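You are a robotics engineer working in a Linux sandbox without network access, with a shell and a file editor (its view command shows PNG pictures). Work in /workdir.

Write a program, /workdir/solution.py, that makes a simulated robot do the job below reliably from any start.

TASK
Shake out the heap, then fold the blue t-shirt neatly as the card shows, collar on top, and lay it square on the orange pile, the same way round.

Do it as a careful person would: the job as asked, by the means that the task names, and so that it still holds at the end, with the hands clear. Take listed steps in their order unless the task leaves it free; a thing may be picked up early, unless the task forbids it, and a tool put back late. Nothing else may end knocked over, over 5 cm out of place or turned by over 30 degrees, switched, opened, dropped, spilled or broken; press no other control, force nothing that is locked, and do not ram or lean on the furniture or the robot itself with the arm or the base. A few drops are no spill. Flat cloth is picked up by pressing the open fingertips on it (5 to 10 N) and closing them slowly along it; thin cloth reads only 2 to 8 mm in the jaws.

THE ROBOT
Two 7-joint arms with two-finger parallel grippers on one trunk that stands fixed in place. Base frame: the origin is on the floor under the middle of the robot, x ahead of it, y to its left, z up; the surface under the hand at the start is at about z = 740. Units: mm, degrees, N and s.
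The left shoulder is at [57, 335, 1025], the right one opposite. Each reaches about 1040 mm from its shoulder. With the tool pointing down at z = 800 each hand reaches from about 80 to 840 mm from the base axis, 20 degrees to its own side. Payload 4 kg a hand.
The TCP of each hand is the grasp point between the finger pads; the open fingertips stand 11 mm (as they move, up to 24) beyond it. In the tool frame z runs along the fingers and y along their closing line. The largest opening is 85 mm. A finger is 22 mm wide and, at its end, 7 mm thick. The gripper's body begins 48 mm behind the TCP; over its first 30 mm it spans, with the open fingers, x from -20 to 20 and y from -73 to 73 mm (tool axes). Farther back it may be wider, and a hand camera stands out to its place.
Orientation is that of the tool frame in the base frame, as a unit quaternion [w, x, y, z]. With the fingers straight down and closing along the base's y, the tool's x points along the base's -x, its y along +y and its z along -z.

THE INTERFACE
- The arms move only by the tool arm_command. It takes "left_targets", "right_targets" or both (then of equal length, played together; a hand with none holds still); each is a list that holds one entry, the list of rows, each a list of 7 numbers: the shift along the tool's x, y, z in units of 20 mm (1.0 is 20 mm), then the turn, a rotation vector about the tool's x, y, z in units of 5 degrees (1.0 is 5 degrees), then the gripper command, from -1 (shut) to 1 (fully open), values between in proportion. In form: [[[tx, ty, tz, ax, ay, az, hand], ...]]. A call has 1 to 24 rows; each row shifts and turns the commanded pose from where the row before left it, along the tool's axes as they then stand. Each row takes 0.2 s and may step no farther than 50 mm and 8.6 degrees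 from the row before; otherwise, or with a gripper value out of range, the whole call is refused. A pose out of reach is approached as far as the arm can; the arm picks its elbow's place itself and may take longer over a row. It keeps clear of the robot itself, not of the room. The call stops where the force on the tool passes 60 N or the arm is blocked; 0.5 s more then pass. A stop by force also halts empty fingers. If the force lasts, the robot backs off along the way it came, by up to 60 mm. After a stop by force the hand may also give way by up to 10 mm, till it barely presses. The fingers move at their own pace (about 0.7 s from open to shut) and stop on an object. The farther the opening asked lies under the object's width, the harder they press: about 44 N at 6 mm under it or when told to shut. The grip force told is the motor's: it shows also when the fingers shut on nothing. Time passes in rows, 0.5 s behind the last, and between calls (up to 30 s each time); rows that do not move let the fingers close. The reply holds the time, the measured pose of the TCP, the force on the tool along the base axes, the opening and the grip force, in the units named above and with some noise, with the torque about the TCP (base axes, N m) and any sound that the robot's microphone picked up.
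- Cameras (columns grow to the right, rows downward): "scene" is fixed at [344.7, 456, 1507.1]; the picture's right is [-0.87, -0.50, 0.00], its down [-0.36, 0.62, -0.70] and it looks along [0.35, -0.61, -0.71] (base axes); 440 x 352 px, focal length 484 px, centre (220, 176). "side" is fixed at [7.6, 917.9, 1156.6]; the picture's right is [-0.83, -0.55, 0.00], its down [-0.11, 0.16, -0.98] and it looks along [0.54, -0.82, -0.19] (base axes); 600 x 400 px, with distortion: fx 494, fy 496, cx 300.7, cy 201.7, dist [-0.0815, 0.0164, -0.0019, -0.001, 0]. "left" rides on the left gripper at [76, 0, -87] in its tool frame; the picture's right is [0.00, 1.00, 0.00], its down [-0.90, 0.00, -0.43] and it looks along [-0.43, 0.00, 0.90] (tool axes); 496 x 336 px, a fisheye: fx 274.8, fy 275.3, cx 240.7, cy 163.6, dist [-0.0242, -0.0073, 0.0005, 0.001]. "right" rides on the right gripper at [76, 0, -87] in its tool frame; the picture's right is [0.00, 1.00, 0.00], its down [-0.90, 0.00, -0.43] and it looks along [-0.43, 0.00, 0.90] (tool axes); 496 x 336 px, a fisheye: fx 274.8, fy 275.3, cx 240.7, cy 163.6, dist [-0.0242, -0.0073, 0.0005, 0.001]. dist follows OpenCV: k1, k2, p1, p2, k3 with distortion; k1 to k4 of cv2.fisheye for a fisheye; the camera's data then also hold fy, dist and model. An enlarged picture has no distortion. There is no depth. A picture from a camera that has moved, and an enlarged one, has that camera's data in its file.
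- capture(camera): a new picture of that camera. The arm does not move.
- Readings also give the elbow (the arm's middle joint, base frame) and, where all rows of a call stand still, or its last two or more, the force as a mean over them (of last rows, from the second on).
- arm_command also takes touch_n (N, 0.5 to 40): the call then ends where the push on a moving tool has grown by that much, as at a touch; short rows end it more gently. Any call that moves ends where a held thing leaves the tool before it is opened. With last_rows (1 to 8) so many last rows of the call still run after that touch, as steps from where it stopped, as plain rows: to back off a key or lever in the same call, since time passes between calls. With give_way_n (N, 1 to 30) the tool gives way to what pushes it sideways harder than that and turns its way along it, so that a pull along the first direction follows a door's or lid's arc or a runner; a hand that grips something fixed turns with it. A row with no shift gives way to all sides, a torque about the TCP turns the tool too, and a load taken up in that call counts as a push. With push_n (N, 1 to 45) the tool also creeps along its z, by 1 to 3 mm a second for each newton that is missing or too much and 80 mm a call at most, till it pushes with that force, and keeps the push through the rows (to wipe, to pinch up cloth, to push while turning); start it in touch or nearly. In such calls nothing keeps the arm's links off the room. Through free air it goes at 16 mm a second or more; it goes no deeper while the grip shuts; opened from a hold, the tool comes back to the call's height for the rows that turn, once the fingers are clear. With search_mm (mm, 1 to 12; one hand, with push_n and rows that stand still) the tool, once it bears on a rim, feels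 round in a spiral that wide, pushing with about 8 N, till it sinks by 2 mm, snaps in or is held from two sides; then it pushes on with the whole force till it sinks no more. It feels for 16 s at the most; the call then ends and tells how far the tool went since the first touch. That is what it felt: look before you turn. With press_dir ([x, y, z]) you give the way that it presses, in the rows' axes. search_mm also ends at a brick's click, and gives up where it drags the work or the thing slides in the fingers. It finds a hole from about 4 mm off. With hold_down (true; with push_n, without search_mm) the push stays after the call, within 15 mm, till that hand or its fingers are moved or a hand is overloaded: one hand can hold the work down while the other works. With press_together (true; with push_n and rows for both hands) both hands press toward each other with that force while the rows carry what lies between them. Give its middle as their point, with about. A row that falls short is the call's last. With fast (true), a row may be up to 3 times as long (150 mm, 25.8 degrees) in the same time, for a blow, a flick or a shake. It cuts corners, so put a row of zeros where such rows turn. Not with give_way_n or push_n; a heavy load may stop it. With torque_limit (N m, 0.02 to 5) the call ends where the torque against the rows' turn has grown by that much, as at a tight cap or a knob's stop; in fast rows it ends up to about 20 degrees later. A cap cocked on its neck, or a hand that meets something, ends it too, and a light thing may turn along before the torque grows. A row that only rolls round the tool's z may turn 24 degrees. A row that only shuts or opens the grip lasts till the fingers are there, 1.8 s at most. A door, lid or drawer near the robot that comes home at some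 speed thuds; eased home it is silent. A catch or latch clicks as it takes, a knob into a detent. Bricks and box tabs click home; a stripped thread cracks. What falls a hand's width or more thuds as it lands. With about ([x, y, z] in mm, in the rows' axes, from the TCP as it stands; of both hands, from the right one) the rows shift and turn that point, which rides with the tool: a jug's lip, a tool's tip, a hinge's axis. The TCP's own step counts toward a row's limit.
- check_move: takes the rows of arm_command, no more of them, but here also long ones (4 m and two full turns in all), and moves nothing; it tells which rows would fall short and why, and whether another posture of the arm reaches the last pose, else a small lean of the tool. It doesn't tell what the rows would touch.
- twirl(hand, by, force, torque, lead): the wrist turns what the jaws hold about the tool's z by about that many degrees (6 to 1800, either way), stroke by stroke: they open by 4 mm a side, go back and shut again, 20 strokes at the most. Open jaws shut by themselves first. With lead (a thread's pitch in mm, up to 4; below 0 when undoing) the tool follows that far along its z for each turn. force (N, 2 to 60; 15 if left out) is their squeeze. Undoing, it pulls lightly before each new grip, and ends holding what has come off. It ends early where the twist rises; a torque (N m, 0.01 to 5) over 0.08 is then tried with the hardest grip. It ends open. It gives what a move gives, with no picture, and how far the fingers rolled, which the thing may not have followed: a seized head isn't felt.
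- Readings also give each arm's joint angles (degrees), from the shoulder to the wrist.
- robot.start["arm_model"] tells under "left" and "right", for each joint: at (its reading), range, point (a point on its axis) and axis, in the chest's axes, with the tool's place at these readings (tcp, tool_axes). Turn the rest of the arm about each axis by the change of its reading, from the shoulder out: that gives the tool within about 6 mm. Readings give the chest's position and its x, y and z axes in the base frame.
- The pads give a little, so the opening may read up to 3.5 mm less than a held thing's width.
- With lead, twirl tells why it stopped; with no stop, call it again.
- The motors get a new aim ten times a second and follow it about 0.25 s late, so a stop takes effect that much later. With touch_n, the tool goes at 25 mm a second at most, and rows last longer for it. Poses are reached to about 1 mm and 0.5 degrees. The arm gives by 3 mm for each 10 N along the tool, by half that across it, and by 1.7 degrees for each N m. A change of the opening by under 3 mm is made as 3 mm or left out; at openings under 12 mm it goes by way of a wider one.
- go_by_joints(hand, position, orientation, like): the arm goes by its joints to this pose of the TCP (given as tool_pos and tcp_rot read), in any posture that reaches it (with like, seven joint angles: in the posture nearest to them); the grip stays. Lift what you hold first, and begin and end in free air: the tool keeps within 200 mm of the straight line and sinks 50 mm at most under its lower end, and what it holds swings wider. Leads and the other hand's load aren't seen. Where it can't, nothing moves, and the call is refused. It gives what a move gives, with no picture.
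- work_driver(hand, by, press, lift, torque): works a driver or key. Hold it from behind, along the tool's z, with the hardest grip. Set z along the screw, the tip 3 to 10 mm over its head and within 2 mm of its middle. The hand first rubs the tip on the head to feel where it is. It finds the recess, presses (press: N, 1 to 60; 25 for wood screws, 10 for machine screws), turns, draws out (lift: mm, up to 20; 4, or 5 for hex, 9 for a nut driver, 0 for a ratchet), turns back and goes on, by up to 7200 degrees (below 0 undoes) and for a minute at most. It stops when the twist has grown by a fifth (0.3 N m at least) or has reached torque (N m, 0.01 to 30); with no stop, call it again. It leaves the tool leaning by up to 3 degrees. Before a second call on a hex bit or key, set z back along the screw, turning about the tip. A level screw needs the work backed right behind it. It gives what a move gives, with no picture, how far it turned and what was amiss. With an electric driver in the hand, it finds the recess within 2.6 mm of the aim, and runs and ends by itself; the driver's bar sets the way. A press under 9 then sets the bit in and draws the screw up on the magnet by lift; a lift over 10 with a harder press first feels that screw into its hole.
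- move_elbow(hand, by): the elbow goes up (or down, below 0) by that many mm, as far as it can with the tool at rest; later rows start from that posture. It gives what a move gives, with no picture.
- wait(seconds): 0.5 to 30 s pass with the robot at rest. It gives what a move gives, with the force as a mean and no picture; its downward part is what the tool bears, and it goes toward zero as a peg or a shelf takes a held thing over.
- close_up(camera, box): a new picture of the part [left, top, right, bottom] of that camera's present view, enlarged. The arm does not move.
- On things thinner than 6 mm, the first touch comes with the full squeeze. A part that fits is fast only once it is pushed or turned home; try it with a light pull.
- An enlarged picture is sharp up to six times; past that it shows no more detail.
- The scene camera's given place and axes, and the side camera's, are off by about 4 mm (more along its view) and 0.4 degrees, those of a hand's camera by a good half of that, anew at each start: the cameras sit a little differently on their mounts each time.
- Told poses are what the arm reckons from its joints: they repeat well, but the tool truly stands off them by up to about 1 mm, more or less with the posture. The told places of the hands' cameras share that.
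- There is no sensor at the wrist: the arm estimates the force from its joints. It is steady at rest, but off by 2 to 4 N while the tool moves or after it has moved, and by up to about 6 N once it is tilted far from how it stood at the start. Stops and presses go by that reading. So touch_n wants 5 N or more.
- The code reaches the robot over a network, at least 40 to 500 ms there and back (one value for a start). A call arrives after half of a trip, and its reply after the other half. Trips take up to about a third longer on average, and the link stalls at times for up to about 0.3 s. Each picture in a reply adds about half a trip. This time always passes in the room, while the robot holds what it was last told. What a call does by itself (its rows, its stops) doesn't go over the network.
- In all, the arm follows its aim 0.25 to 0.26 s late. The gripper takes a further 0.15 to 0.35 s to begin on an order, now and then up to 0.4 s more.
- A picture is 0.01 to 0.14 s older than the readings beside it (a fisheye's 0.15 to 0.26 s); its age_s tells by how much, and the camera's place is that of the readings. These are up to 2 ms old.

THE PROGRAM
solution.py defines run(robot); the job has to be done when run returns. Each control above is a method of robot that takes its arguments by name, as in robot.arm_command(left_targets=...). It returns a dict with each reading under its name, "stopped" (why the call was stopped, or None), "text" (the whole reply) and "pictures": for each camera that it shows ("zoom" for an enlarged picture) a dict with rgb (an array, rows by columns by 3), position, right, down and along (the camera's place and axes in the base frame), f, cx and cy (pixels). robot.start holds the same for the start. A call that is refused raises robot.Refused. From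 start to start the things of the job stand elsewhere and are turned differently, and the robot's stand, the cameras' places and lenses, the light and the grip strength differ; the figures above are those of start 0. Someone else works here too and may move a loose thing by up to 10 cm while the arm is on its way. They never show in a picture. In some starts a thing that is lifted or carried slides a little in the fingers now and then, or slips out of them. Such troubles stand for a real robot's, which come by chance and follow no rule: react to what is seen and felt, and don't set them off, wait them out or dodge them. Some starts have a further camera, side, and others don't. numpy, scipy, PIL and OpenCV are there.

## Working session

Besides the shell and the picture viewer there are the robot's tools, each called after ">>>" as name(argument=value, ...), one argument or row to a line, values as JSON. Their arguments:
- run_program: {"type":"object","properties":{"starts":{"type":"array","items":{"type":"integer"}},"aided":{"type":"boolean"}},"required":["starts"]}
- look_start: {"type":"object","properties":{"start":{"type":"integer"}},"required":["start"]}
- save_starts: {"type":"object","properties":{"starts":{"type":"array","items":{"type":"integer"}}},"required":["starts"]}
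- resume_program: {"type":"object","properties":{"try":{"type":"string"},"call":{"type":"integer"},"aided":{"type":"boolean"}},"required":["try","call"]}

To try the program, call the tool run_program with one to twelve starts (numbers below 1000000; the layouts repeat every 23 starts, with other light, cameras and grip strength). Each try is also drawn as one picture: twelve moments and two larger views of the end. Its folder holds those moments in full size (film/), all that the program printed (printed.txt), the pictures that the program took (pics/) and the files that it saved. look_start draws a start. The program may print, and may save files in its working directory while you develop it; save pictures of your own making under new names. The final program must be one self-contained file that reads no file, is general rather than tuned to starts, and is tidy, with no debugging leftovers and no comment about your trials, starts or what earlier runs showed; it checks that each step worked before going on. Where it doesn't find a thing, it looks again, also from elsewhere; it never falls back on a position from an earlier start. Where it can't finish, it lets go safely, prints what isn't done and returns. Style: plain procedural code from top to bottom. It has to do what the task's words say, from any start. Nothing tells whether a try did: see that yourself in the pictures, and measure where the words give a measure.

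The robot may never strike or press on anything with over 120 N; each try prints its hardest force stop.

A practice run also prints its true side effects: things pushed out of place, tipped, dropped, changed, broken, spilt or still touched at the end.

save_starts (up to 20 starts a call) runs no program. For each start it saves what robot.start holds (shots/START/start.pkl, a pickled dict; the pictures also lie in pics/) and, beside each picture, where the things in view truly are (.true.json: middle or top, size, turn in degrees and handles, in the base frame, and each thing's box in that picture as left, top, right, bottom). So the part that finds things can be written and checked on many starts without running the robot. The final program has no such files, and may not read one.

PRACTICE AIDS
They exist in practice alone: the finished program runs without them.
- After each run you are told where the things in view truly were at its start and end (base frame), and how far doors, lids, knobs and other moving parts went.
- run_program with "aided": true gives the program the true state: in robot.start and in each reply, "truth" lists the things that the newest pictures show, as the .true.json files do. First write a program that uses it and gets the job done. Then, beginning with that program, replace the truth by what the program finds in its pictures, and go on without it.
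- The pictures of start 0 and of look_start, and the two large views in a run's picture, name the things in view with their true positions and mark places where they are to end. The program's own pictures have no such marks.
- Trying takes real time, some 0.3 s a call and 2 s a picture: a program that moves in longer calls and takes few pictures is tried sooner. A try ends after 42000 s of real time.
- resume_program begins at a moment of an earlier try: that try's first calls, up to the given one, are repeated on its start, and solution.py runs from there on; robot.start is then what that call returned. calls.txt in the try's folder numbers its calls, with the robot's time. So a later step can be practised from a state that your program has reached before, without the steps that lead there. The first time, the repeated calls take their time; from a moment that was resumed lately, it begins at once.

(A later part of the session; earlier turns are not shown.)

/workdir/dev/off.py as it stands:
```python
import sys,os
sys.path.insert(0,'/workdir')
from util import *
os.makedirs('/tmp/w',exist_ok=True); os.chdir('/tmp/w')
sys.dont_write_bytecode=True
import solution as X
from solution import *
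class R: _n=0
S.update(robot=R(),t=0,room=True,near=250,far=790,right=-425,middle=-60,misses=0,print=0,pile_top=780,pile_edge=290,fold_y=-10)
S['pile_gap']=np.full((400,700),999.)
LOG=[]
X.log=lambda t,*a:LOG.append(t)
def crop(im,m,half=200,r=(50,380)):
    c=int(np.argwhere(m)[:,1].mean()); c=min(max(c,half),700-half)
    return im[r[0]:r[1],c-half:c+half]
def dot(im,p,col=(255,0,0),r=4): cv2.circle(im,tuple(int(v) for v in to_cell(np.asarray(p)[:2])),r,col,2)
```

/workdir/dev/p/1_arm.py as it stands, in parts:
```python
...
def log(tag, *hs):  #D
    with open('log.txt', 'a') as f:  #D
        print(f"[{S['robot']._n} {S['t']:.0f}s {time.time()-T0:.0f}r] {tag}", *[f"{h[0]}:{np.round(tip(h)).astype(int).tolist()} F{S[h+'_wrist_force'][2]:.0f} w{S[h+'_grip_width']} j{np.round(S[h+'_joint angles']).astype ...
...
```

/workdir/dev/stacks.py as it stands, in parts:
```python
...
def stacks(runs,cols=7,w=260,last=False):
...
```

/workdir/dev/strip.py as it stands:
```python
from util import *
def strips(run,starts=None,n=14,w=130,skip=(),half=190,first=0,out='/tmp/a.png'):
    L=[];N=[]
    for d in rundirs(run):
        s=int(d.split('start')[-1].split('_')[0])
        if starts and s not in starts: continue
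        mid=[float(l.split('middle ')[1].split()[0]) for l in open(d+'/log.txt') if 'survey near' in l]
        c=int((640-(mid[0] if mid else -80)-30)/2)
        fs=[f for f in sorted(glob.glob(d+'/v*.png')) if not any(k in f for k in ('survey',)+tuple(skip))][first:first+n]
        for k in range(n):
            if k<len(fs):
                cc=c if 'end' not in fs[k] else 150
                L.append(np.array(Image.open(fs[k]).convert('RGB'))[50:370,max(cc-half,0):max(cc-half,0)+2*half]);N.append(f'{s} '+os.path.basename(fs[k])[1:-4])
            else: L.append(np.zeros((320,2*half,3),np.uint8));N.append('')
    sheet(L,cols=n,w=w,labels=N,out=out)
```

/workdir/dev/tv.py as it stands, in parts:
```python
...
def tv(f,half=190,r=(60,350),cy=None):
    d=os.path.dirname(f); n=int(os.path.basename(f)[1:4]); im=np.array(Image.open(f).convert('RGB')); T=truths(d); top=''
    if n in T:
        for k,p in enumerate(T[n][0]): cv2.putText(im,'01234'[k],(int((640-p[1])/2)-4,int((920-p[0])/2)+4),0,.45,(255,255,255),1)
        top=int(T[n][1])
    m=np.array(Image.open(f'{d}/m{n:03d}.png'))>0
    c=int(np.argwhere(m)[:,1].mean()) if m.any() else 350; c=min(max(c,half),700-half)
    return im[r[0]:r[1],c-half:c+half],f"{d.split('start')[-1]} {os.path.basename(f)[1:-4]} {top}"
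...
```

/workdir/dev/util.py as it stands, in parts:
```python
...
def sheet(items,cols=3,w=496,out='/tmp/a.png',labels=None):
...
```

>>> run_program(
  starts=[62,63,64,65,69,70,71,72,73,74,78,81],
  aided=true,
)

```text
start 62: the program ran to its end; ended at 830 s after 261 calls; force stops 0; side effects: none; picture: runs/025_start62/film.png
truly, at the start (base frame, mm): blue t-shirt middle [602.0, -101.0, 768.0], its own corners (two of the hem, then the upper outer ends) [[536.0, -95.0, 742.0], [581.0, -175.0, 742.0], [616.0, -196.0, 741.0], [543.0, -28.0, 741.0]], the middle of its top edge [703.0, -102.0, 742.0], 20% lying open; folded orange t-shirt middle [417.0, 342.0, 771.0], turned -88.0 degrees; folded orange t-shirt middle [428.0, 348.0, 750.0], turned -90.0 degrees
truly, at the end (base frame, mm): blue t-shirt middle [415.0, 331.0, 794.0], its own corners (two of the hem, then the upper outer ends) [[502.0, 372.0, 788.0], [502.0, 304.0, 786.0], [464.0, 381.0, 800.0], [440.0, 271.0, 799.0]], the middle of its top edge [532.0, 315.0, 783.0], 27% lying open; folded orange t-shirt middle [417.0, 342.0, 771.0], turned -88.0 degrees; folded orange t-shirt middle [428.0, 348.0, 750.0], turned -90.0 degrees
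The shirt is folded and lies on the pile.

start 63: the program ran to its end; ended at 1118 s after 314 calls; force stops 0; side effects: none; picture: runs/025_start63/film.png
truly, at the start (base frame, mm): blue t-shirt middle [586.0, -188.0, 768.0], its own corners (two of the hem, then the upper outer ends) [[527.0, -160.0, 742.0], [541.0, -251.0, 742.0], [566.0, -283.0, 741.0], [556.0, -100.0, 741.0]], the middle of its top edge [681.0, -225.0, 742.0], 20% lying open; folded orange t-shirt middle [482.0, 194.0, 771.0], turned -94.0 degrees; folded orange t-shirt middle [492.0, 193.0, 750.0], turned -96.0 degrees; folding card middle [877.0, -52.0, 873.0], turned -87.0 degrees
truly, at the end (base frame, mm): blue t-shirt middle [508.0, -239.0, 746.0], its own corners (two of the hem, then the upper outer ends) [[732.0, -199.0, 756.0], [726.0, -354.0, 742.0], [395.0, -454.0, 749.0], [409.0, -256.0, 757.0]], the middle of its top edge [319.0, -213.0, 743.0], 71% lying open

start 64: the program ran to its end; ended at 810 s after 234 calls; force stops 0; side effects: none; picture: runs/025_start64/film.png
truly, at the start (base frame, mm): blue t-shirt middle [555.0, -72.0, 768.0], its own corners (two of the hem, then the upper outer ends) [[504.0, -30.0, 742.0], [495.0, -122.0, 742.0], [512.0, -159.0, 741.0], [548.0, 21.0, 741.0]], the middle of its top edge [638.0, -131.0, 742.0], 20% lying open; folded orange t-shirt middle [381.0, 392.0, 771.0], turned -73.0 degrees; folded orange t-shirt middle [390.0, 403.0, 750.0], turned -76.0 degrees
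truly, at the end (base frame, mm): blue t-shirt middle [373.0, 390.0, 794.0], its own corners (two of the hem, then the upper outer ends) [[426.0, 448.0, 783.0], [456.0, 391.0, 786.0], [407.0, 449.0, 799.0], [430.0, 359.0, 803.0]], the middle of its top edge [482.0, 429.0, 783.0], 28% lying open; folded orange t-shirt middle [381.0, 392.0, 771.0], turned -73.0 degrees; folded orange t-shirt middle [390.0, 403.0, 750.0], turned -76.0 degrees
The shirt is folded and lies on the pile.

start 65: the program ran to its end; ended at 945 s after 268 calls; force stops 0; side effects: fair tee is still touched; picture: runs/025_start65/film.png
truly, at the start (base frame, mm): blue t-shirt middle [599.0, -127.0, 768.0], its own corners (two of the hem, then the upper outer ends) [[544.0, -91.0, 742.0], [545.0, -182.0, 742.0], [566.0, -218.0, 741.0], [582.0, -35.0, 741.0]], the middle of its top edge [688.0, -177.0, 742.0], 21% lying open; folded orange t-shirt middle [399.0, 344.0, 771.0], turned -89.0 degrees; folded orange t-shirt middle [409.0, 348.0, 750.0], turned -91.0 degrees; folding card middle [850.0, -44.0, 873.0], turned -95.0 degrees
truly, at the end (base frame, mm): blue t-shirt middle [464.0, -193.0, 754.0], its own corners (two of the hem, then the upper outer ends) [[479.0, -210.0, 760.0], [397.0, -410.0, 759.0], [487.0, -131.0, 756.0], [518.0, -31.0, 744.0]], the middle of its top edge [594.0, -74.0, 769.0], 39% lying open

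start 69: the program ran to its end; ended at 678 s after 214 calls; force stops 0; side effects: none; picture: runs/025_start69/film.png
truly, at the start (base frame, mm): blue t-shirt middle [573.0, 13.0, 768.0], its own corners (two of the hem, then the upper outer ends) [[522.0, 55.0, 742.0], [513.0, -37.0, 742.0], [530.0, -74.0, 741.0], [566.0, 106.0, 741.0]], the middle of its top edge [656.0, -46.0, 742.0], 20% lying open; folded orange t-shirt middle [435.0, 391.0, 771.0], turned -94.0 degrees; folded orange t-shirt middle [445.0, 391.0, 750.0], turned -96.0 degrees
truly, at the end (base frame, mm): blue t-shirt middle [417.0, 390.0, 794.0], its own corners (two of the hem, then the upper outer ends) [[491.0, 444.0, 789.0], [496.0, 353.0, 786.0], [447.0, 418.0, 787.0], [463.0, 348.0, 802.0]], the middle of its top edge [536.0, 372.0, 783.0], 29% lying open; folded orange t-shirt middle [435.0, 391.0, 771.0], turned -94.0 degrees; folded orange t-shirt middle [445.0, 391.0, 750.0], turned -96.0 degrees
The shirt is folded and lies on the pile.

start 70: the program ran to its end; ended at 750 s after 225 calls; force stops 0; side effects: none; picture: runs/025_start70/film.png
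truly, at the start (base frame, mm): blue t-shirt middle [637.0, -36.0, 768.0], its own corners (two of the hem, then the upper outer ends) [[574.0, -19.0, 742.0], [604.0, -106.0, 742.0], [635.0, -132.0, 741.0], [591.0, 46.0, 741.0]], the middle of its top edge [737.0, -54.0, 742.0], 21% lying open; folded orange t-shirt middle [449.0, 394.0, 771.0], turned -89.0 degrees; folded orange t-shirt middle [459.0, 398.0, 750.0], turned -91.0 degrees
truly, at the end (base frame, mm): blue t-shirt middle [437.0, 393.0, 795.0], its own corners (two of the hem, then the upper outer ends) [[503.0, 456.0, 789.0], [528.0, 344.0, 794.0], [487.0, 415.0, 787.0], [486.0, 377.0, 795.0]], the middle of its top edge [553.0, 387.0, 783.0], 30% lying open; folded orange t-shirt middle [449.0, 394.0, 771.0], turned -89.0 degrees; folded orange t-shirt middle [459.0, 398.0, 750.0], turned -91.0 degrees
The shirt is folded and lies on the pile.

start 71: the program ran to its end; ended at 492 s after 141 calls; force stops 0; side effects: none; picture: runs/025_start71/film.png
truly, at the start (base frame, mm): blue t-shirt middle [607.0, -13.0, 768.0], its own corners (two of the hem, then the upper outer ends) [[548.0, 16.0, 742.0], [561.0, -75.0, 742.0], [585.0, -107.0, 741.0], [579.0, 76.0, 741.0]], the middle of its top edge [701.0, -51.0, 742.0], 21% lying open; folded orange t-shirt middle [399.0, 344.0, 771.0], turned -89.0 degrees; folded orange t-shirt middle [409.0, 348.0, 750.0], turned -91.0 degrees
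truly, at the end (base frame, mm): blue t-shirt middle [385.0, 342.0, 795.0], its own corners (two of the hem, then the upper outer ends) [[454.0, 392.0, 792.0], [486.0, 307.0, 788.0], [400.0, 396.0, 796.0], [433.0, 301.0, 795.0]], the middle of its top edge [503.0, 326.0, 783.0], 27% lying open; folded orange t-shirt middle [399.0, 344.0, 771.0], turned -89.0 degrees; folded orange t-shirt middle [409.0, 348.0, 750.0], turned -91.0 degrees
The shirt is folded and lies on the pile.

start 72: the program ran to its end; ended at 323 s after 98 calls; force stops 0; side effects: none; picture: runs/025_start72/film.png
truly, at the start (base frame, mm): blue t-shirt middle [616.0, -102.0, 768.0], its own corners (two of the hem, then the upper outer ends) [[551.0, -108.0, 742.0], [608.0, -179.0, 742.0], [646.0, -194.0, 741.0], [546.0, -41.0, 741.0]], the middle of its top edge [717.0, -86.0, 742.0], 20% lying open; folded orange t-shirt middle [491.0, 294.0, 771.0], turned -94.0 degrees; folded orange t-shirt middle [501.0, 293.0, 750.0], turned -97.0 degrees
truly, at the end (base frame, mm): blue t-shirt middle [475.0, 294.0, 795.0], its own corners (two of the hem, then the upper outer ends) [[568.0, 312.0, 788.0], [559.0, 251.0, 786.0], [514.0, 337.0, 796.0], [489.0, 235.0, 801.0]], the middle of its top edge [588.0, 272.0, 783.0], 26% lying open; folded orange t-shirt middle [491.0, 294.0, 771.0], turned -94.0 degrees; folded orange t-shirt middle [501.0, 293.0, 750.0], turned -97.0 degrees
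The shirt is folded and lies on the pile.

start 73: the program ran to its end; ended at 634 s after 193 calls; force stops 0; side effects: none; picture: runs/025_start73/film.png
truly, at the start (base frame, mm): blue t-shirt middle [633.0, -65.0, 768.0], its own corners (two of the hem, then the upper outer ends) [[573.0, -39.0, 742.0], [589.0, -129.0, 742.0], [616.0, -160.0, 741.0], [600.0, 22.0, 741.0]], the middle of its top edge [729.0, -99.0, 742.0], 20% lying open; folded orange t-shirt middle [453.0, 392.0, 771.0], turned -83.0 degrees; folded orange t-shirt middle [464.0, 401.0, 750.0], turned -86.0 degrees
truly, at the end (base frame, mm): blue t-shirt middle [440.0, 389.0, 795.0], its own corners (two of the hem, then the upper outer ends) [[511.0, 452.0, 790.0], [520.0, 372.0, 789.0], [457.0, 435.0, 798.0], [490.0, 343.0, 805.0]], the middle of its top edge [559.0, 393.0, 783.0], 29% lying open; folded orange t-shirt middle [453.0, 392.0, 771.0], turned -84.0 degrees; folded orange t-shirt middle [465.0, 401.0, 750.0], turned -86.0 degrees
The shirt is folded and lies on the pile.

start 74: the program ran to its end; ended at 636 s after 206 calls; force stops 0; side effects: none; picture: runs/025_start74/film.png
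truly, at the start (base frame, mm): blue t-shirt middle [612.0, -11.0, 768.0], its own corners (two of the hem, then the upper outer ends) [[556.0, 23.0, 742.0], [560.0, -69.0, 742.0], [582.0, -103.0, 741.0], [591.0, 80.0, 741.0]], the middle of its top edge [702.0, -58.0, 742.0], 20% lying open; folded orange t-shirt middle [453.0, 393.0, 771.0], turned -103.0 degrees; folded orange t-shirt middle [463.0, 392.0, 750.0], turned -105.0 degrees
truly, at the end (base frame, mm): blue t-shirt middle [445.0, 392.0, 794.0], its own corners (two of the hem, then the upper outer ends) [[520.0, 416.0, 791.0], [511.0, 273.0, 793.0], [487.0, 426.0, 799.0], [480.0, 351.0, 795.0]], the middle of its top edge [562.0, 373.0, 784.0], 30% lying open; folded orange t-shirt middle [453.0, 393.0, 771.0], turned -103.0 degrees; folded orange t-shirt middle [463.0, 392.0, 750.0], turned -105.0 degrees
The shirt is folded and lies on the pile.

start 78: the program ran to its end; ended at 786 s after 220 calls; force stops 0; side effects: none; picture: runs/025_start78/film.png
truly, at the start (base frame, mm): blue t-shirt middle [598.0, -23.0, 768.0], its own corners (two of the hem, then the upper outer ends) [[547.0, 19.0, 742.0], [538.0, -73.0, 742.0], [555.0, -110.0, 741.0], [590.0, 70.0, 741.0]], the middle of its top edge [681.0, -82.0, 742.0], 21% lying open; folded orange t-shirt middle [418.0, 342.0, 771.0], turned -81.0 degrees; folded orange t-shirt middle [429.0, 353.0, 750.0], turned -84.0 degrees
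truly, at the end (base frame, mm): blue t-shirt middle [405.0, 337.0, 794.0], its own corners (two of the hem, then the upper outer ends) [[470.0, 396.0, 783.0], [479.0, 306.0, 793.0], [447.0, 399.0, 796.0], [452.0, 285.0, 798.0]], the middle of its top edge [525.0, 361.0, 783.0], 28% lying open; folded orange t-shirt middle [418.0, 342.0, 771.0], turned -81.0 degrees; folded orange t-shirt middle [429.0, 353.0, 750.0], turned -84.0 degrees
The shirt is folded and lies on the pile.

start 81: the program ran to its end; ended at 693 s after 201 calls; force stops 0; side effects: none; picture: runs/025_start81/film.png
truly, at the start (base frame, mm): blue t-shirt middle [620.0, -48.0, 768.0], its own corners (two of the hem, then the upper outer ends) [[570.0, -5.0, 742.0], [559.0, -96.0, 742.0], [576.0, -134.0, 741.0], [614.0, 45.0, 741.0]], the middle of its top edge [702.0, -108.0, 742.0], 20% lying open; folded orange t-shirt middle [481.0, 396.0, 771.0], turned -109.0 degrees; folded orange t-shirt middle [490.0, 399.0, 750.0], turned -112.0 degrees
truly, at the end (base frame, mm): blue t-shirt middle [467.0, 405.0, 794.0], its own corners (two of the hem, then the upper outer ends) [[547.0, 420.0, 792.0], [545.0, 332.0, 790.0], [495.0, 429.0, 798.0], [501.0, 357.0, 795.0]], the middle of its top edge [582.0, 376.0, 783.0], 28% lying open; folded orange t-shirt middle [481.0, 396.0, 771.0], turned -109.0 degrees; folded orange t-shirt middle [490.0, 399.0, 750.0], turned -112.0 degrees
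The shirt is folded and lies on the pile.
```

```bash
cd /workdir/dev; python3 sm.py 025 | sed -E 's/ \[\[[0-9., ]*\], \[[0-9., ]*\]\]//; s/ w[0-9]+\/[0-9]+//g'; rm -f /tmp/a.png; python3 - <<E >/dev/null
from stacks import *
stacks([25],cols=6,w=310)
E
```

```text
62 262 830s 12431r 54:d279 (78,17) 61:FLAT428 sl[243,242] 85:d288 (78,17) 92:FLAT424 sl[224,246] 124:d173 (78,17) 221:d311 (110,17) 228:FLAT433 sl[245,247] <sides off 7 wide 4 True> 
     packet [398. -51.] az 3.5 214 x 183 fill 0.942 <INJECT ['left']> 
     stack excess [ 1. -2.] shift [ 8. -9.] turn -3.0 out 8 emblem [-25.  -7.] 3408.0 bare 460.0 
     faults [] 262:PUT85.2/84.9
63 315 1116s 13049r 73:d293 (78,17) 80:FLAT413 sl[253,246] 105:d300 (84,17) 112:FLAT417 sl[252,243] 119:STOP left hand row 11 (row 11: the arm would meet the other arm; short by 3 119:PUT35.3/33.3 123:STOP left hand row 15 (row 15: the arm would meet the other arm; short by 4 123:PUT38.0/32.3 125:STOP left hand row 1 (row 1: the arm would meet the other arm; short by 24. 130:STOP left hand row 13 (row 13: the arm would meet the other arm; short by 3 130:PUT40.9/35.6 176:d291 (78,17) 183:FLAT415 sl[246,245] 208:d292 (78,17) 215:FLAT408 sl[248,237] 222:STOP left hand row 15 (row 15: the arm would meet the other arm; short by 3 222:PUT34.6/32.7 224:STOP left hand row 1 (row 1: the arm would meet the other arm; short by 17. 229:STOP left hand row 13 (row 13: the arm would meet the other arm; short by 2 229:PUT38.0/36.0 233:STOP left hand row 15 (row 15: the arm would meet the other arm; short by 2 233:PUT41.2/38.9 235:STOP left hand row 1 (row 1: the arm would meet the other arm; short by 7.0 302:d254 (78,17) 309:FLAT429 sl[251,251] TIMEUP
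64 235 810s 12313r 54:d315 (118,17) 61:FLAT426 sl[245,245] 85:d293 (78,17) 92:FLAT427 sl[251,248] 116:d320 (128,17) 123:FLAT434 sl[253,248] <V1> <sides off -9 wide -9 True> 
     packet [368. -10.] az -0.2 210 x 176 fill 0.960 <INJECT ['left']> 148:PUT0.0/6.4 150:STOP row 15 (left hand): the arm was blocked (arm near the other arm); the  196:d260 (78,17) 203:FLAT426 sl[250,241] <V1> <sides off 1 wide 4 True> 
     packet [385. -27.] az 1.0 214 x 182 fill 0.954 
     stack excess [2. 2.] shift [ 1. -3.] turn 1.9 out 9 emblem [-22.  -2.] 3636.0 bare 0.0 
     faults [] 235:PUT85.1/84.9
65 269 944s 13115r 40:PUT0.0/3.2 85:d274 (78,17) 92:FLAT436 sl[223,249] UP 117:d297 (78,17) 124:FLAT433 sl[245,251] <V1> <sides off -8 wide 3 True> 
     packet [396. -22.] az -2.2 208 x 182 fill 0.968 
     stack excess [-5.  2.] shift [ 2. -6.] turn 0.1 out 20 emblem [-30.  -5.] 3300.0 bare 0.0 
     faults ['something sticks out'] TIMEUP
69 215 678s 11034r 45:d325 (138,17) 52:FLAT444 sl[202,247] 76:d285 (78,17) 83:FLAT423 sl[250,243] <V1> <sides off -10 wide 8 True> 
     packet [425.  -4.] az 2.2 209 x 192 fill 0.953 <INJECT ['right']> 108:PUT6.5/0.0 171:d301 (86,17) 178:FLAT429 sl[252,241] 185:PUT0.0/2.5 <V1> <sides off -2 wide 2 True> 
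     packet [415.  14.] az -2.5 212 x 194 fill 0.960 
     stack excess [3. 4.] shift [-5. -5.] turn -0.9 out 8 emblem [-19. -12.] 3144.0 bare 0.0 
     faults [] 215:PUT85.3/85.3
70 226 750s 11935r 70:d318 (124,17) 77:FLAT432 sl[248,229] UP 150:d309 (105,17) 157:FLAT435 sl[255,249] UP 182:d278 (78,17) 189:FLAT430 sl[234,252] 190:PUT0.0/2.4 <V1> <sides off -4 wide 9 True> 
     packet [424.  22.] az -1.6 215 x 198 fill 0.964 
     stack excess [4. 5.] shift [-2. -4.] turn -1.8 out 8 emblem [-28.  -5.] 2968.0 bare 0.0 
     faults [] 226:PUT84.8/85.1
71 142 491s 8419r 71:d313 (114,17) 78:FLAT427 sl[246,234] UP 103:d276 (78,17) 110:FLAT430 sl[240,239] <sides off -10 wide -10 True> 
     packet [369. -24.] az 0.2 212 x 174 fill 0.971 
     stack excess [ 9. -0.] shift [-3. -0.] turn -1.5 out 10 emblem [-26. -15.] 3436.0 bare 424.0 
     faults [] 142:PUT85.1/85.1
72 99 322s 4945r 56:d292 (78,17) 63:FLAT428 sl[244,245] 70:STOP left hand row 13 (row 13: the arm would meet the other arm; short by 1 70:PUT34.8/36.5 <V1> <sides off -4 wide -12 True> 
     packet [ 423. -113.] az 0.1 212 x 174 fill 0.944 
     stack excess [  1. -17.] shift [-3. -5.] turn -5.3 out 10 emblem [-25.   1.] 3584.0 bare 0.0 
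     faults [] 99:PUT85.2/85.2
73 194 634s 10520r 45:d316 (120,17) 52:FLAT433 sl[247,241] <V1> <sides off 6 wide -3 True> 
     packet [424. -14.] az 0.3 210 x 175 fill 0.968 <INJECT ['right']> 77:PUT4.3/0.0 124:d318 (124,17) 131:FLAT430 sl[240,224] 155:d279 (78,17) 162:FLAT426 sl[254,241] <V1> <sides off -4 wide 4 True> 
     packet [427.  10.] az 0.5 212 x 183 fill 0.951 
     stack excess [3. 2.] shift [ 1. -2.] turn -0.2 out 9 emblem [-21. -10.] 3420.0 bare 0.0 
     faults [] 194:PUT84.7/85.2
74 207 635s 10622r 54:d279 (78,17) 61:FLAT433 sl[247,248] <V1> <sides off -14 wide -1 True> 
     packet [421.   6.] az -3.8 215 x 188 fill 0.962 
     stack excess [ 3. 22.] shift [-1. -8.] turn -3.8 out 11 emblem [-23. -11.] 3752.0 bare 0.0 
     faults ['its size is off', 'its edges are off those of the pile'] 136:d258 (78,17) 143:FLAT430 sl[245,246] UP 168:d285 (78,17) 175:FLAT428 sl[244,243] <V1> <sides off 2 wide 3 True> 
     packet [429.  12.] az -0.2 212 x 185 fill 0.971 
     stack excess [ 1. 15.] shift [ 1. -9.] turn 0.9 out 9 emblem [-24.   6.] 3688.0 bare 0.0 
     faults [] 207:PUT84.7/85.1
78 221 785s 12018r 43:PUT0.0/4.8 87:d309 88:PUT0.0/3.1 92:d319 (126,17) 99:FLAT435 sl[247,229] 124:d267 125:PUT0.0/3.6 129:d273 130:PUT0.0/2.9 134:d273 (78,17) 141:FLAT435 sl[250,247] 182:d280 (78,17) 189:FLAT417 sl[245,247] <sides off -2 wide -8 True> 
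     packet [424. -49.] az 0.2 211 x 178 fill 0.942 
     stack excess [  9. -11.] shift [-1. -5.] turn -0.9 out 8 emblem [-16.  -1.] 3580.0 bare 0.0 
     faults [] 221:PUT85.2/84.8
81 202 692s 11231r 53:d245 (78,17) 60:FLAT426 sl[247,242] <sides off -6 wide 2 True> 
     packet [426. -15.] az 1.4 210 x 182 fill 0.970 <INJECT ['right']> 85:PUT6.0/0.0 131:d313 (114,17) 138:FLAT424 sl[243,227] UP 163:d261 (78,17) 170:FLAT428 sl[243,232] <sides off -4 wide 3 True> 
     packet [420.  -6.] az 0.6 209 x 187 fill 0.978 
     stack excess [ 4. -4.] shift [-4.  0.] turn 1.4 out 8 emblem [-27.  -1.] 3652.0 bare 0.0 
     faults [] 202:PUT84.8/85.2
```

View /tmp/a.png

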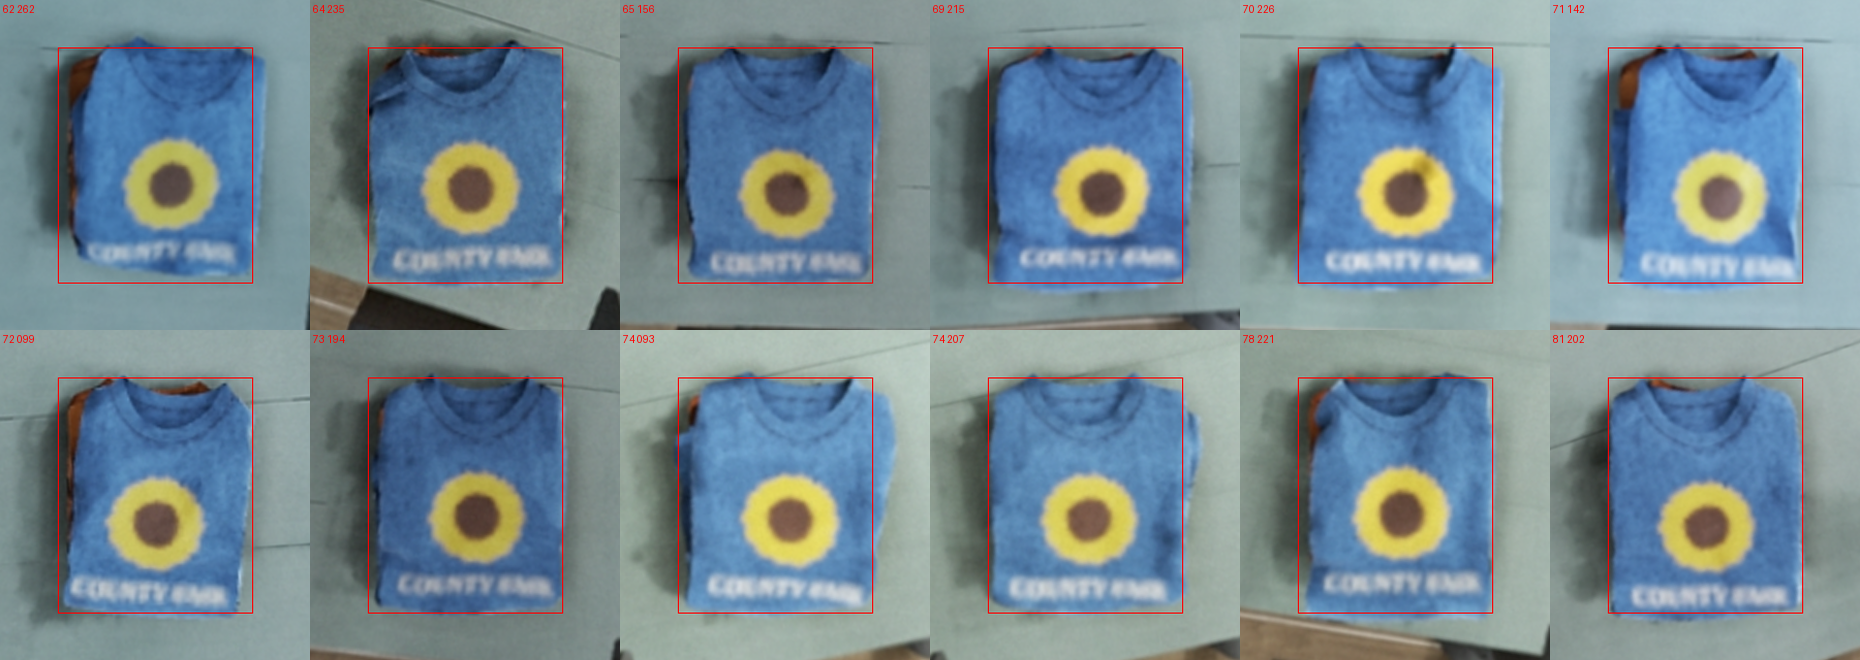

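```bash
cd /workdir/dev; grep -E "survey|^\[(11[2-9]|12[0-5]) " ../runs/025_start63/log.txt | grep -v truth | cut -c1-330; echo; grep -E "^\[(6[3-9]|7[0-6]) " ../runs/025_start72/log.txt | grep -v truth| cut -c1-330; echo;  grep -E "^\[(14[6-9]|15[0-4]) " ../runs/025_start64/log.txt | grep -v truth| cut -c1-360; grep "stack " ../runs/025_start65/log.txt; grep -h survey ../runs/02[45]*/log.txt | cut -d']' -f2 | sort -k11 -n | uniq | head -8
```

```text
[8 20s 23r] survey near 258.0 right -620.0 far 784.0 middle -262 fold_y -204
[112 404s 6318r] hem misfit 2.8 az 2.0
[112 404s 6318r] measure hem=[732.0, -196.0] az=-0.0 misfit=3.0 length=417.0 hem_waves=5.0 side_waves=8.0 shoulders=[401.0, 392.0] sleeves=[252.0, 243.0] face_up=False
[112 404s 6318r] collar 2 misfit 2.7 slope 0.02
[112 404s 6319r] collar 2 misfit 2.7 slope 0.02
[113 412s 6381r] pinch l:[416,38,742] F8 w2.0 j[38,42,-2,104,3,34,-42] r:[719,-60,744] F3 w2.0 j[38,67,38,54,-35,59,-7]
[114 416s 6474r] turned l:[413,-237,749] F3 w2.0 j[58,50,0,90,0,15,-58] r:[717,-161,750] F-0 w2.0 j[14,58,21,72,-54,51,32]
[118 424s 6560r] side 1 line 89 left [67, 70, 76, 79, 81, 82, 84, 83, 85] right [-160, -167, -167, -168, -168, -167, -175, -234, -232]
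[119 434s 6569r] STOP left hand out of reach, approached as far as the arm can: row 11 (row 11: the arm would meet the other arm; short by 34.0 mm and 2.0 degrees) l:[425,-262,947] F1 w35.3 j[72,42,5,66,26,55,-68] r:[636,-342,927] F0 w33.3 j[-31,46,-59,78,44,69,-30]
[119 434s 6569r] pinch l:[425,-262,947] F1 w35.3 j[72,42,5,66,26,55,-68] r:[636,-342,927] F0 w33.3 j[-31,46,-59,78,44,69,-30]
[119 434s 6569r] put_down l:[425,-262,947] F1 w35.3 j[72,42,5,66,26,55,-68] r:[636,-342,927] F0 w33.3 j[-31,46,-59,78,44,69,-30]
[123 444s 6580r] STOP left hand out of reach, approached as far as the arm can: row 15 (row 15: the arm would meet the other arm; short by 46.0 mm and 2.0 degrees) l:[413,-396,843] F-0 w38.0 j[78,64,4,44,35,54,-74] r:[713,-355,815] F-1 w32.3 j[-25,63,-56,65,54,68,-28]
[123 444s 6580r] pinch l:[413,-396,843] F-0 w38.0 j[78,64,4,44,35,54,-74] r:[713,-355,815] F-1 w32.3 j[-25,63,-56,65,54,68,-28]
[123 444s 6580r] put_down l:[413,-396,843] F-0 w38.0 j[78,64,4,44,35,54,-74] r:[713,-355,815] F-1 w32.3 j[-25,63,-56,65,54,68,-28]
[125 449s 6585r] STOP left hand out of reach, approached as far as the arm can: row 1 (row 1: the arm would meet the other arm; short by 24.0 mm and 0.0 degrees) l:[414,-396,849] F2 w38.0 j[77,64,4,44,34,55,-73] r:[706,-354,887] F-1 w29.7 j[-26,58,-61,62,52,76,-26]

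[63 206s 3255r] hem misfit 2.4 az 0.0
[63 206s 3255r] measure hem=[732.0, -101.0] az=1.0 misfit=2.0 length=428.0 hem_waves=6.0 side_waves=4.0 shoulders=[400.0, 395.0] sleeves=[244.0, 245.0] face_up=False
[63 206s 3255r] collar -4 misfit 2.1 slope 0.01
[63 206s 3255r] collar -4 misfit 2.1 slope 0.01
[64 213s 3317r] pinch l:[415,112,743] F11 w3.6 j[20,41,-17,112,21,31,-53] r:[716,41,744] F4 w2.4 j[37,72,22,35,-18,66,-24]
[65 216s 3383r] turned l:[424,-155,752] F2 w3.6 j[48,46,-7,98,20,16,-73] r:[719,-69,751] F0 w2.4 j[13,62,4,59,-31,53,9]
[69 223s 3463r] side 1 line 89 left [74, 78, 81, 84, 84, 83, 83, 86, 85, 85] right [-155, -156, -154, -155, -157, -158, -159, -219, -236, -132]
[70 231s 3470r] STOP left hand out of reach, approached as far as the arm can: row 13 (row 13: the arm would meet the other arm; short by 15.0 mm and 1.0 degrees) l:[419,-265,883] F-1 w34.8 j[67,46,-10,76,52,50,-90] r:[678,-253,871] F-2 w36.5 j[-10,51,-38,66,32,68,-25]
[70 231s 3470r] pinch l:[419,-265,883] F-1 w34.8 j[67,46,-10,76,52,50,-90] r:[678,-253,871] F-2 w36.5 j[-10,51,-38,66,32,68,-25]
[70 231s 3470r] put_down l:[419,-265,883] F-1 w34.8 j[67,46,-10,76,52,50,-90] r:[678,-253,871] F-2 w36.5 j[-10,51,-38,66,32,68,-25]
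[74 243s 3531r] pinch l:[414,-330,749] F8 w3.1 j[79,63,6,69,52,36,-99] r:[717,-235,744] F4 w3.6 j[-5,65,-34,58,36,62,-26]
[74 243s 3531r] V1
[75 246s 3636r] turned l:[407,-85,759] F2 w3.1 j[36,44,-20,102,34,25,-61] r:[713,-147,759] F-1 w3.1 j[19,74,-25,32,43,86,-34]

[146 499s 8606r] over l:[496,490,1004] F-1 w2.8 j[-17,27,18,77,-18,85,-51] r:[526,380,1007] F-0 w6.4 j[35,67,-72,32,48,62,42]
[146 499s 8606r] INJECT ['left']
[148 505s 8778r] injected l:[362,451,891] F0 w0.0 j[-18,18,18,115,-17,58,-41] r:[397,339,891] F1 w6.4 j[36,67,-66,50,48,65,24]
[148 505s 8778r] put_down l:[362,451,891] F0 w0.0 j[-18,18,18,115,-17,58,-41] r:[397,339,891] F1 w6.4 j[36,67,-66,50,48,65,24]
[150 512s 8930r] STOP stopped in row 15 (left hand): the arm was blocked (arm near the other arm); the commanded pose is now the measured oneleft hand out of reach, approached as far as the arm can: row 14 (row 14: the arm would meet the other arm; short by 34.0 mm and 1.0 degrees) l:[484,286,1056] F-7 w84.4 j[4,11,-3,88,2,74,-8]
[151 512s 8936r] home refused l:[484,286,1056] F-7 w84.4 j[4,11,-3,88,2,74,-8]
[153 519s 9101r] home l:[450,155,1267] F-1 w84.9 j[17,13,-19,48,12,108,-30]
[156 538s 8768r] stack excess [-5.  2.] shift [ 2. -6.] turn 0.1 out 20 [[24.0, 9.0], [11.0, 7.0]] emblem [-30.  -5.] 3300.0 bare 0.0
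 survey near 258.0 right -620.0 far 784.0 middle -262 fold_y -204
 survey near 208.0 right -516.0 far 738.0 middle -160 fold_y -104
 survey near 256.0 right -526.0 far 798.0 middle -164 fold_y -102
 survey near 258.0 right -520.0 far 790.0 middle -161 fold_y -102
 survey near 258.0 right -522.0 far 770.0 middle -160 fold_y -98
 survey near 306.0 right -524.0 far 824.0 middle -160 fold_y -96
 survey near 256.0 right -476.0 far 776.0 middle -113 fold_y -50
 survey near 258.0 right -472.0 far 774.0 middle -109 fold_y -46
```

```bash
cd /workdir/dev; rm -f /tmp/a.png; python3 - <<E
from strip import *
import strip
L=[];N=[]
for s,first in ((62,11),(65,3),(65,22),(70,3),(63,3),(78,3)):
    d=f'/workdir/runs/025_start{s}'
    mid=[float(l.split('middle ')[1].split()[0]) for l in open(d+'/log.txt') if 'survey near' in l][0]; c=int((640-mid-30)/2)
    fs=[f for f in sorted(glob.glob(d+'/v*.png')) if not any(k in f for k in ('survey','side','carry','half'))]
    seen=set(); fs=[f for f in fs if not (os.path.basename(f)[:4] in seen or seen.add(os.path.basename(f)[:4]))][first:first+(24 if s in (62,65,70) and first!=22 else 12)]
    for k in range(24 if s in (62,65,70) and first!=22 else 12):
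        if k<len(fs): L.append(np.array(Image.open(fs[k]).convert('RGB'))[50:370,c-190:c+190]);N.append(f'{s} '+os.path.basename(fs[k])[1:-4])
        else: L.append(np.zeros((320,380,3),np.uint8));N.append('')
sheet(L,cols=12,w=160,labels=N)
E
```

```text
(no output)
```

View /tmp/a.png

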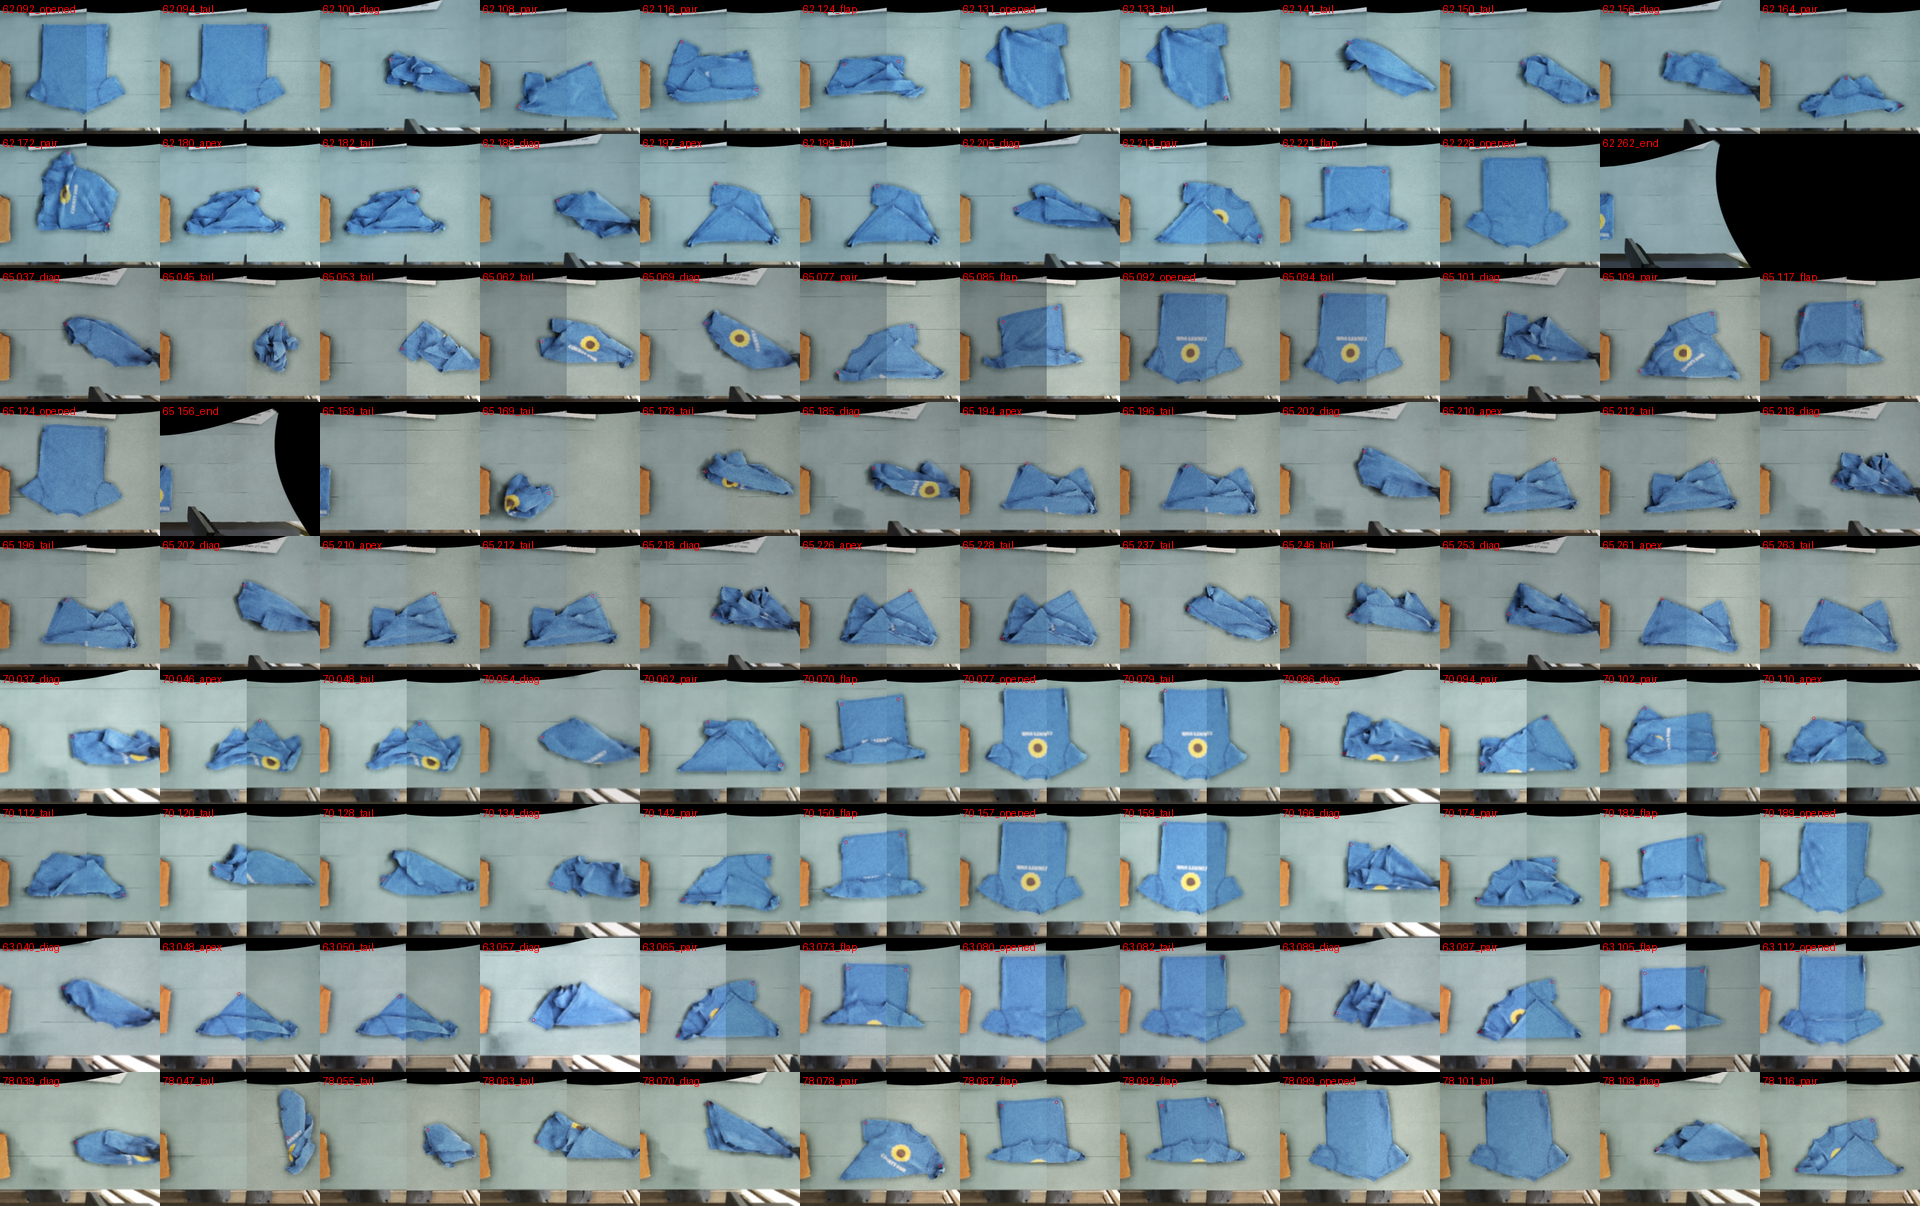

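```bash
cd /workdir/dev; cat kin.py; rm -f /tmp/a.png; python3 - <<E
from tv import *
L=[];N=[]
for s,n in ((65,178),(65,185),(65,194),(65,202),(65,210),(65,218),(65,226),(65,253),(65,261),(62,108),(62,197),(70,94),(70,46),(63,48),(62,164)):
    f=sorted(glob.glob(f'/workdir/runs/025_start{s}/v{n:03d}_*.png'))[0]; a,b=tv(f,half=150,r=(110,340));L.append(a);N.append(b)
sheet(L,cols=5,w=380,labels=N)
E
grep -E "stretched" ../runs/025_start65/log.txt | python3 -c "
import sys,re
for l in sys.stdin:
    y=re.findall(r'[lr]:\[\d+,(-?\d+)',l); print(l[1:4],int(y[0])-int(y[1]),end=' | ')"
```

```text
import numpy as np,pickle
from scipy.spatial.transform import Rotation as Rot
from scipy.optimize import least_squares
D=pickle.load(open('/workdir/shots/0/start.pkl','rb'));M=D['arm_model'];CH=np.array([0,0,1025.])
def fk(h,q):
    m=M[h];R=np.eye(3);t=np.zeros(3);pts=[]
    for i in range(7):
        p=np.array(m['point'][i]);pts.append(R@p+t+CH)
        Q=Rot.from_rotvec(np.array(m['axis'][i])*np.radians(q[i]-m['at'][i])).as_matrix()
        t=t+R@(p-Q@p);R=R@Q
    return R@np.array(m['tcp'])+t+CH,R@np.array(m['tool_axes']).T,np.array(pts)
def ik(h,p,R,q0,w=0.02):
    lo,hi=np.array(M[h]['range']).T
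    def f(q):
        a,B,_=fk(h,q)
        return np.r_[a-p,np.degrees(Rot.from_matrix(B.T@R).as_rotvec())*3,w*(q-q0)]
    r=least_squares(f,np.clip(q0,lo+1,hi-1),bounds=(lo,hi))
    return r.x,np.linalg.norm(r.fun[:6])
def frame(z,x):
    z=np.array(z,float);z/=np.linalg.norm(z);x=np.array(x,float);x-=z*(x@z);x/=np.linalg.norm(x)
    return np.stack([x,np.cross(z,x),z],1)
40  487 | 72  511 | 80  468 | 104 468 | 112 471 | 189 444 | 205 434 | 221 442 | 256 440 | 
```

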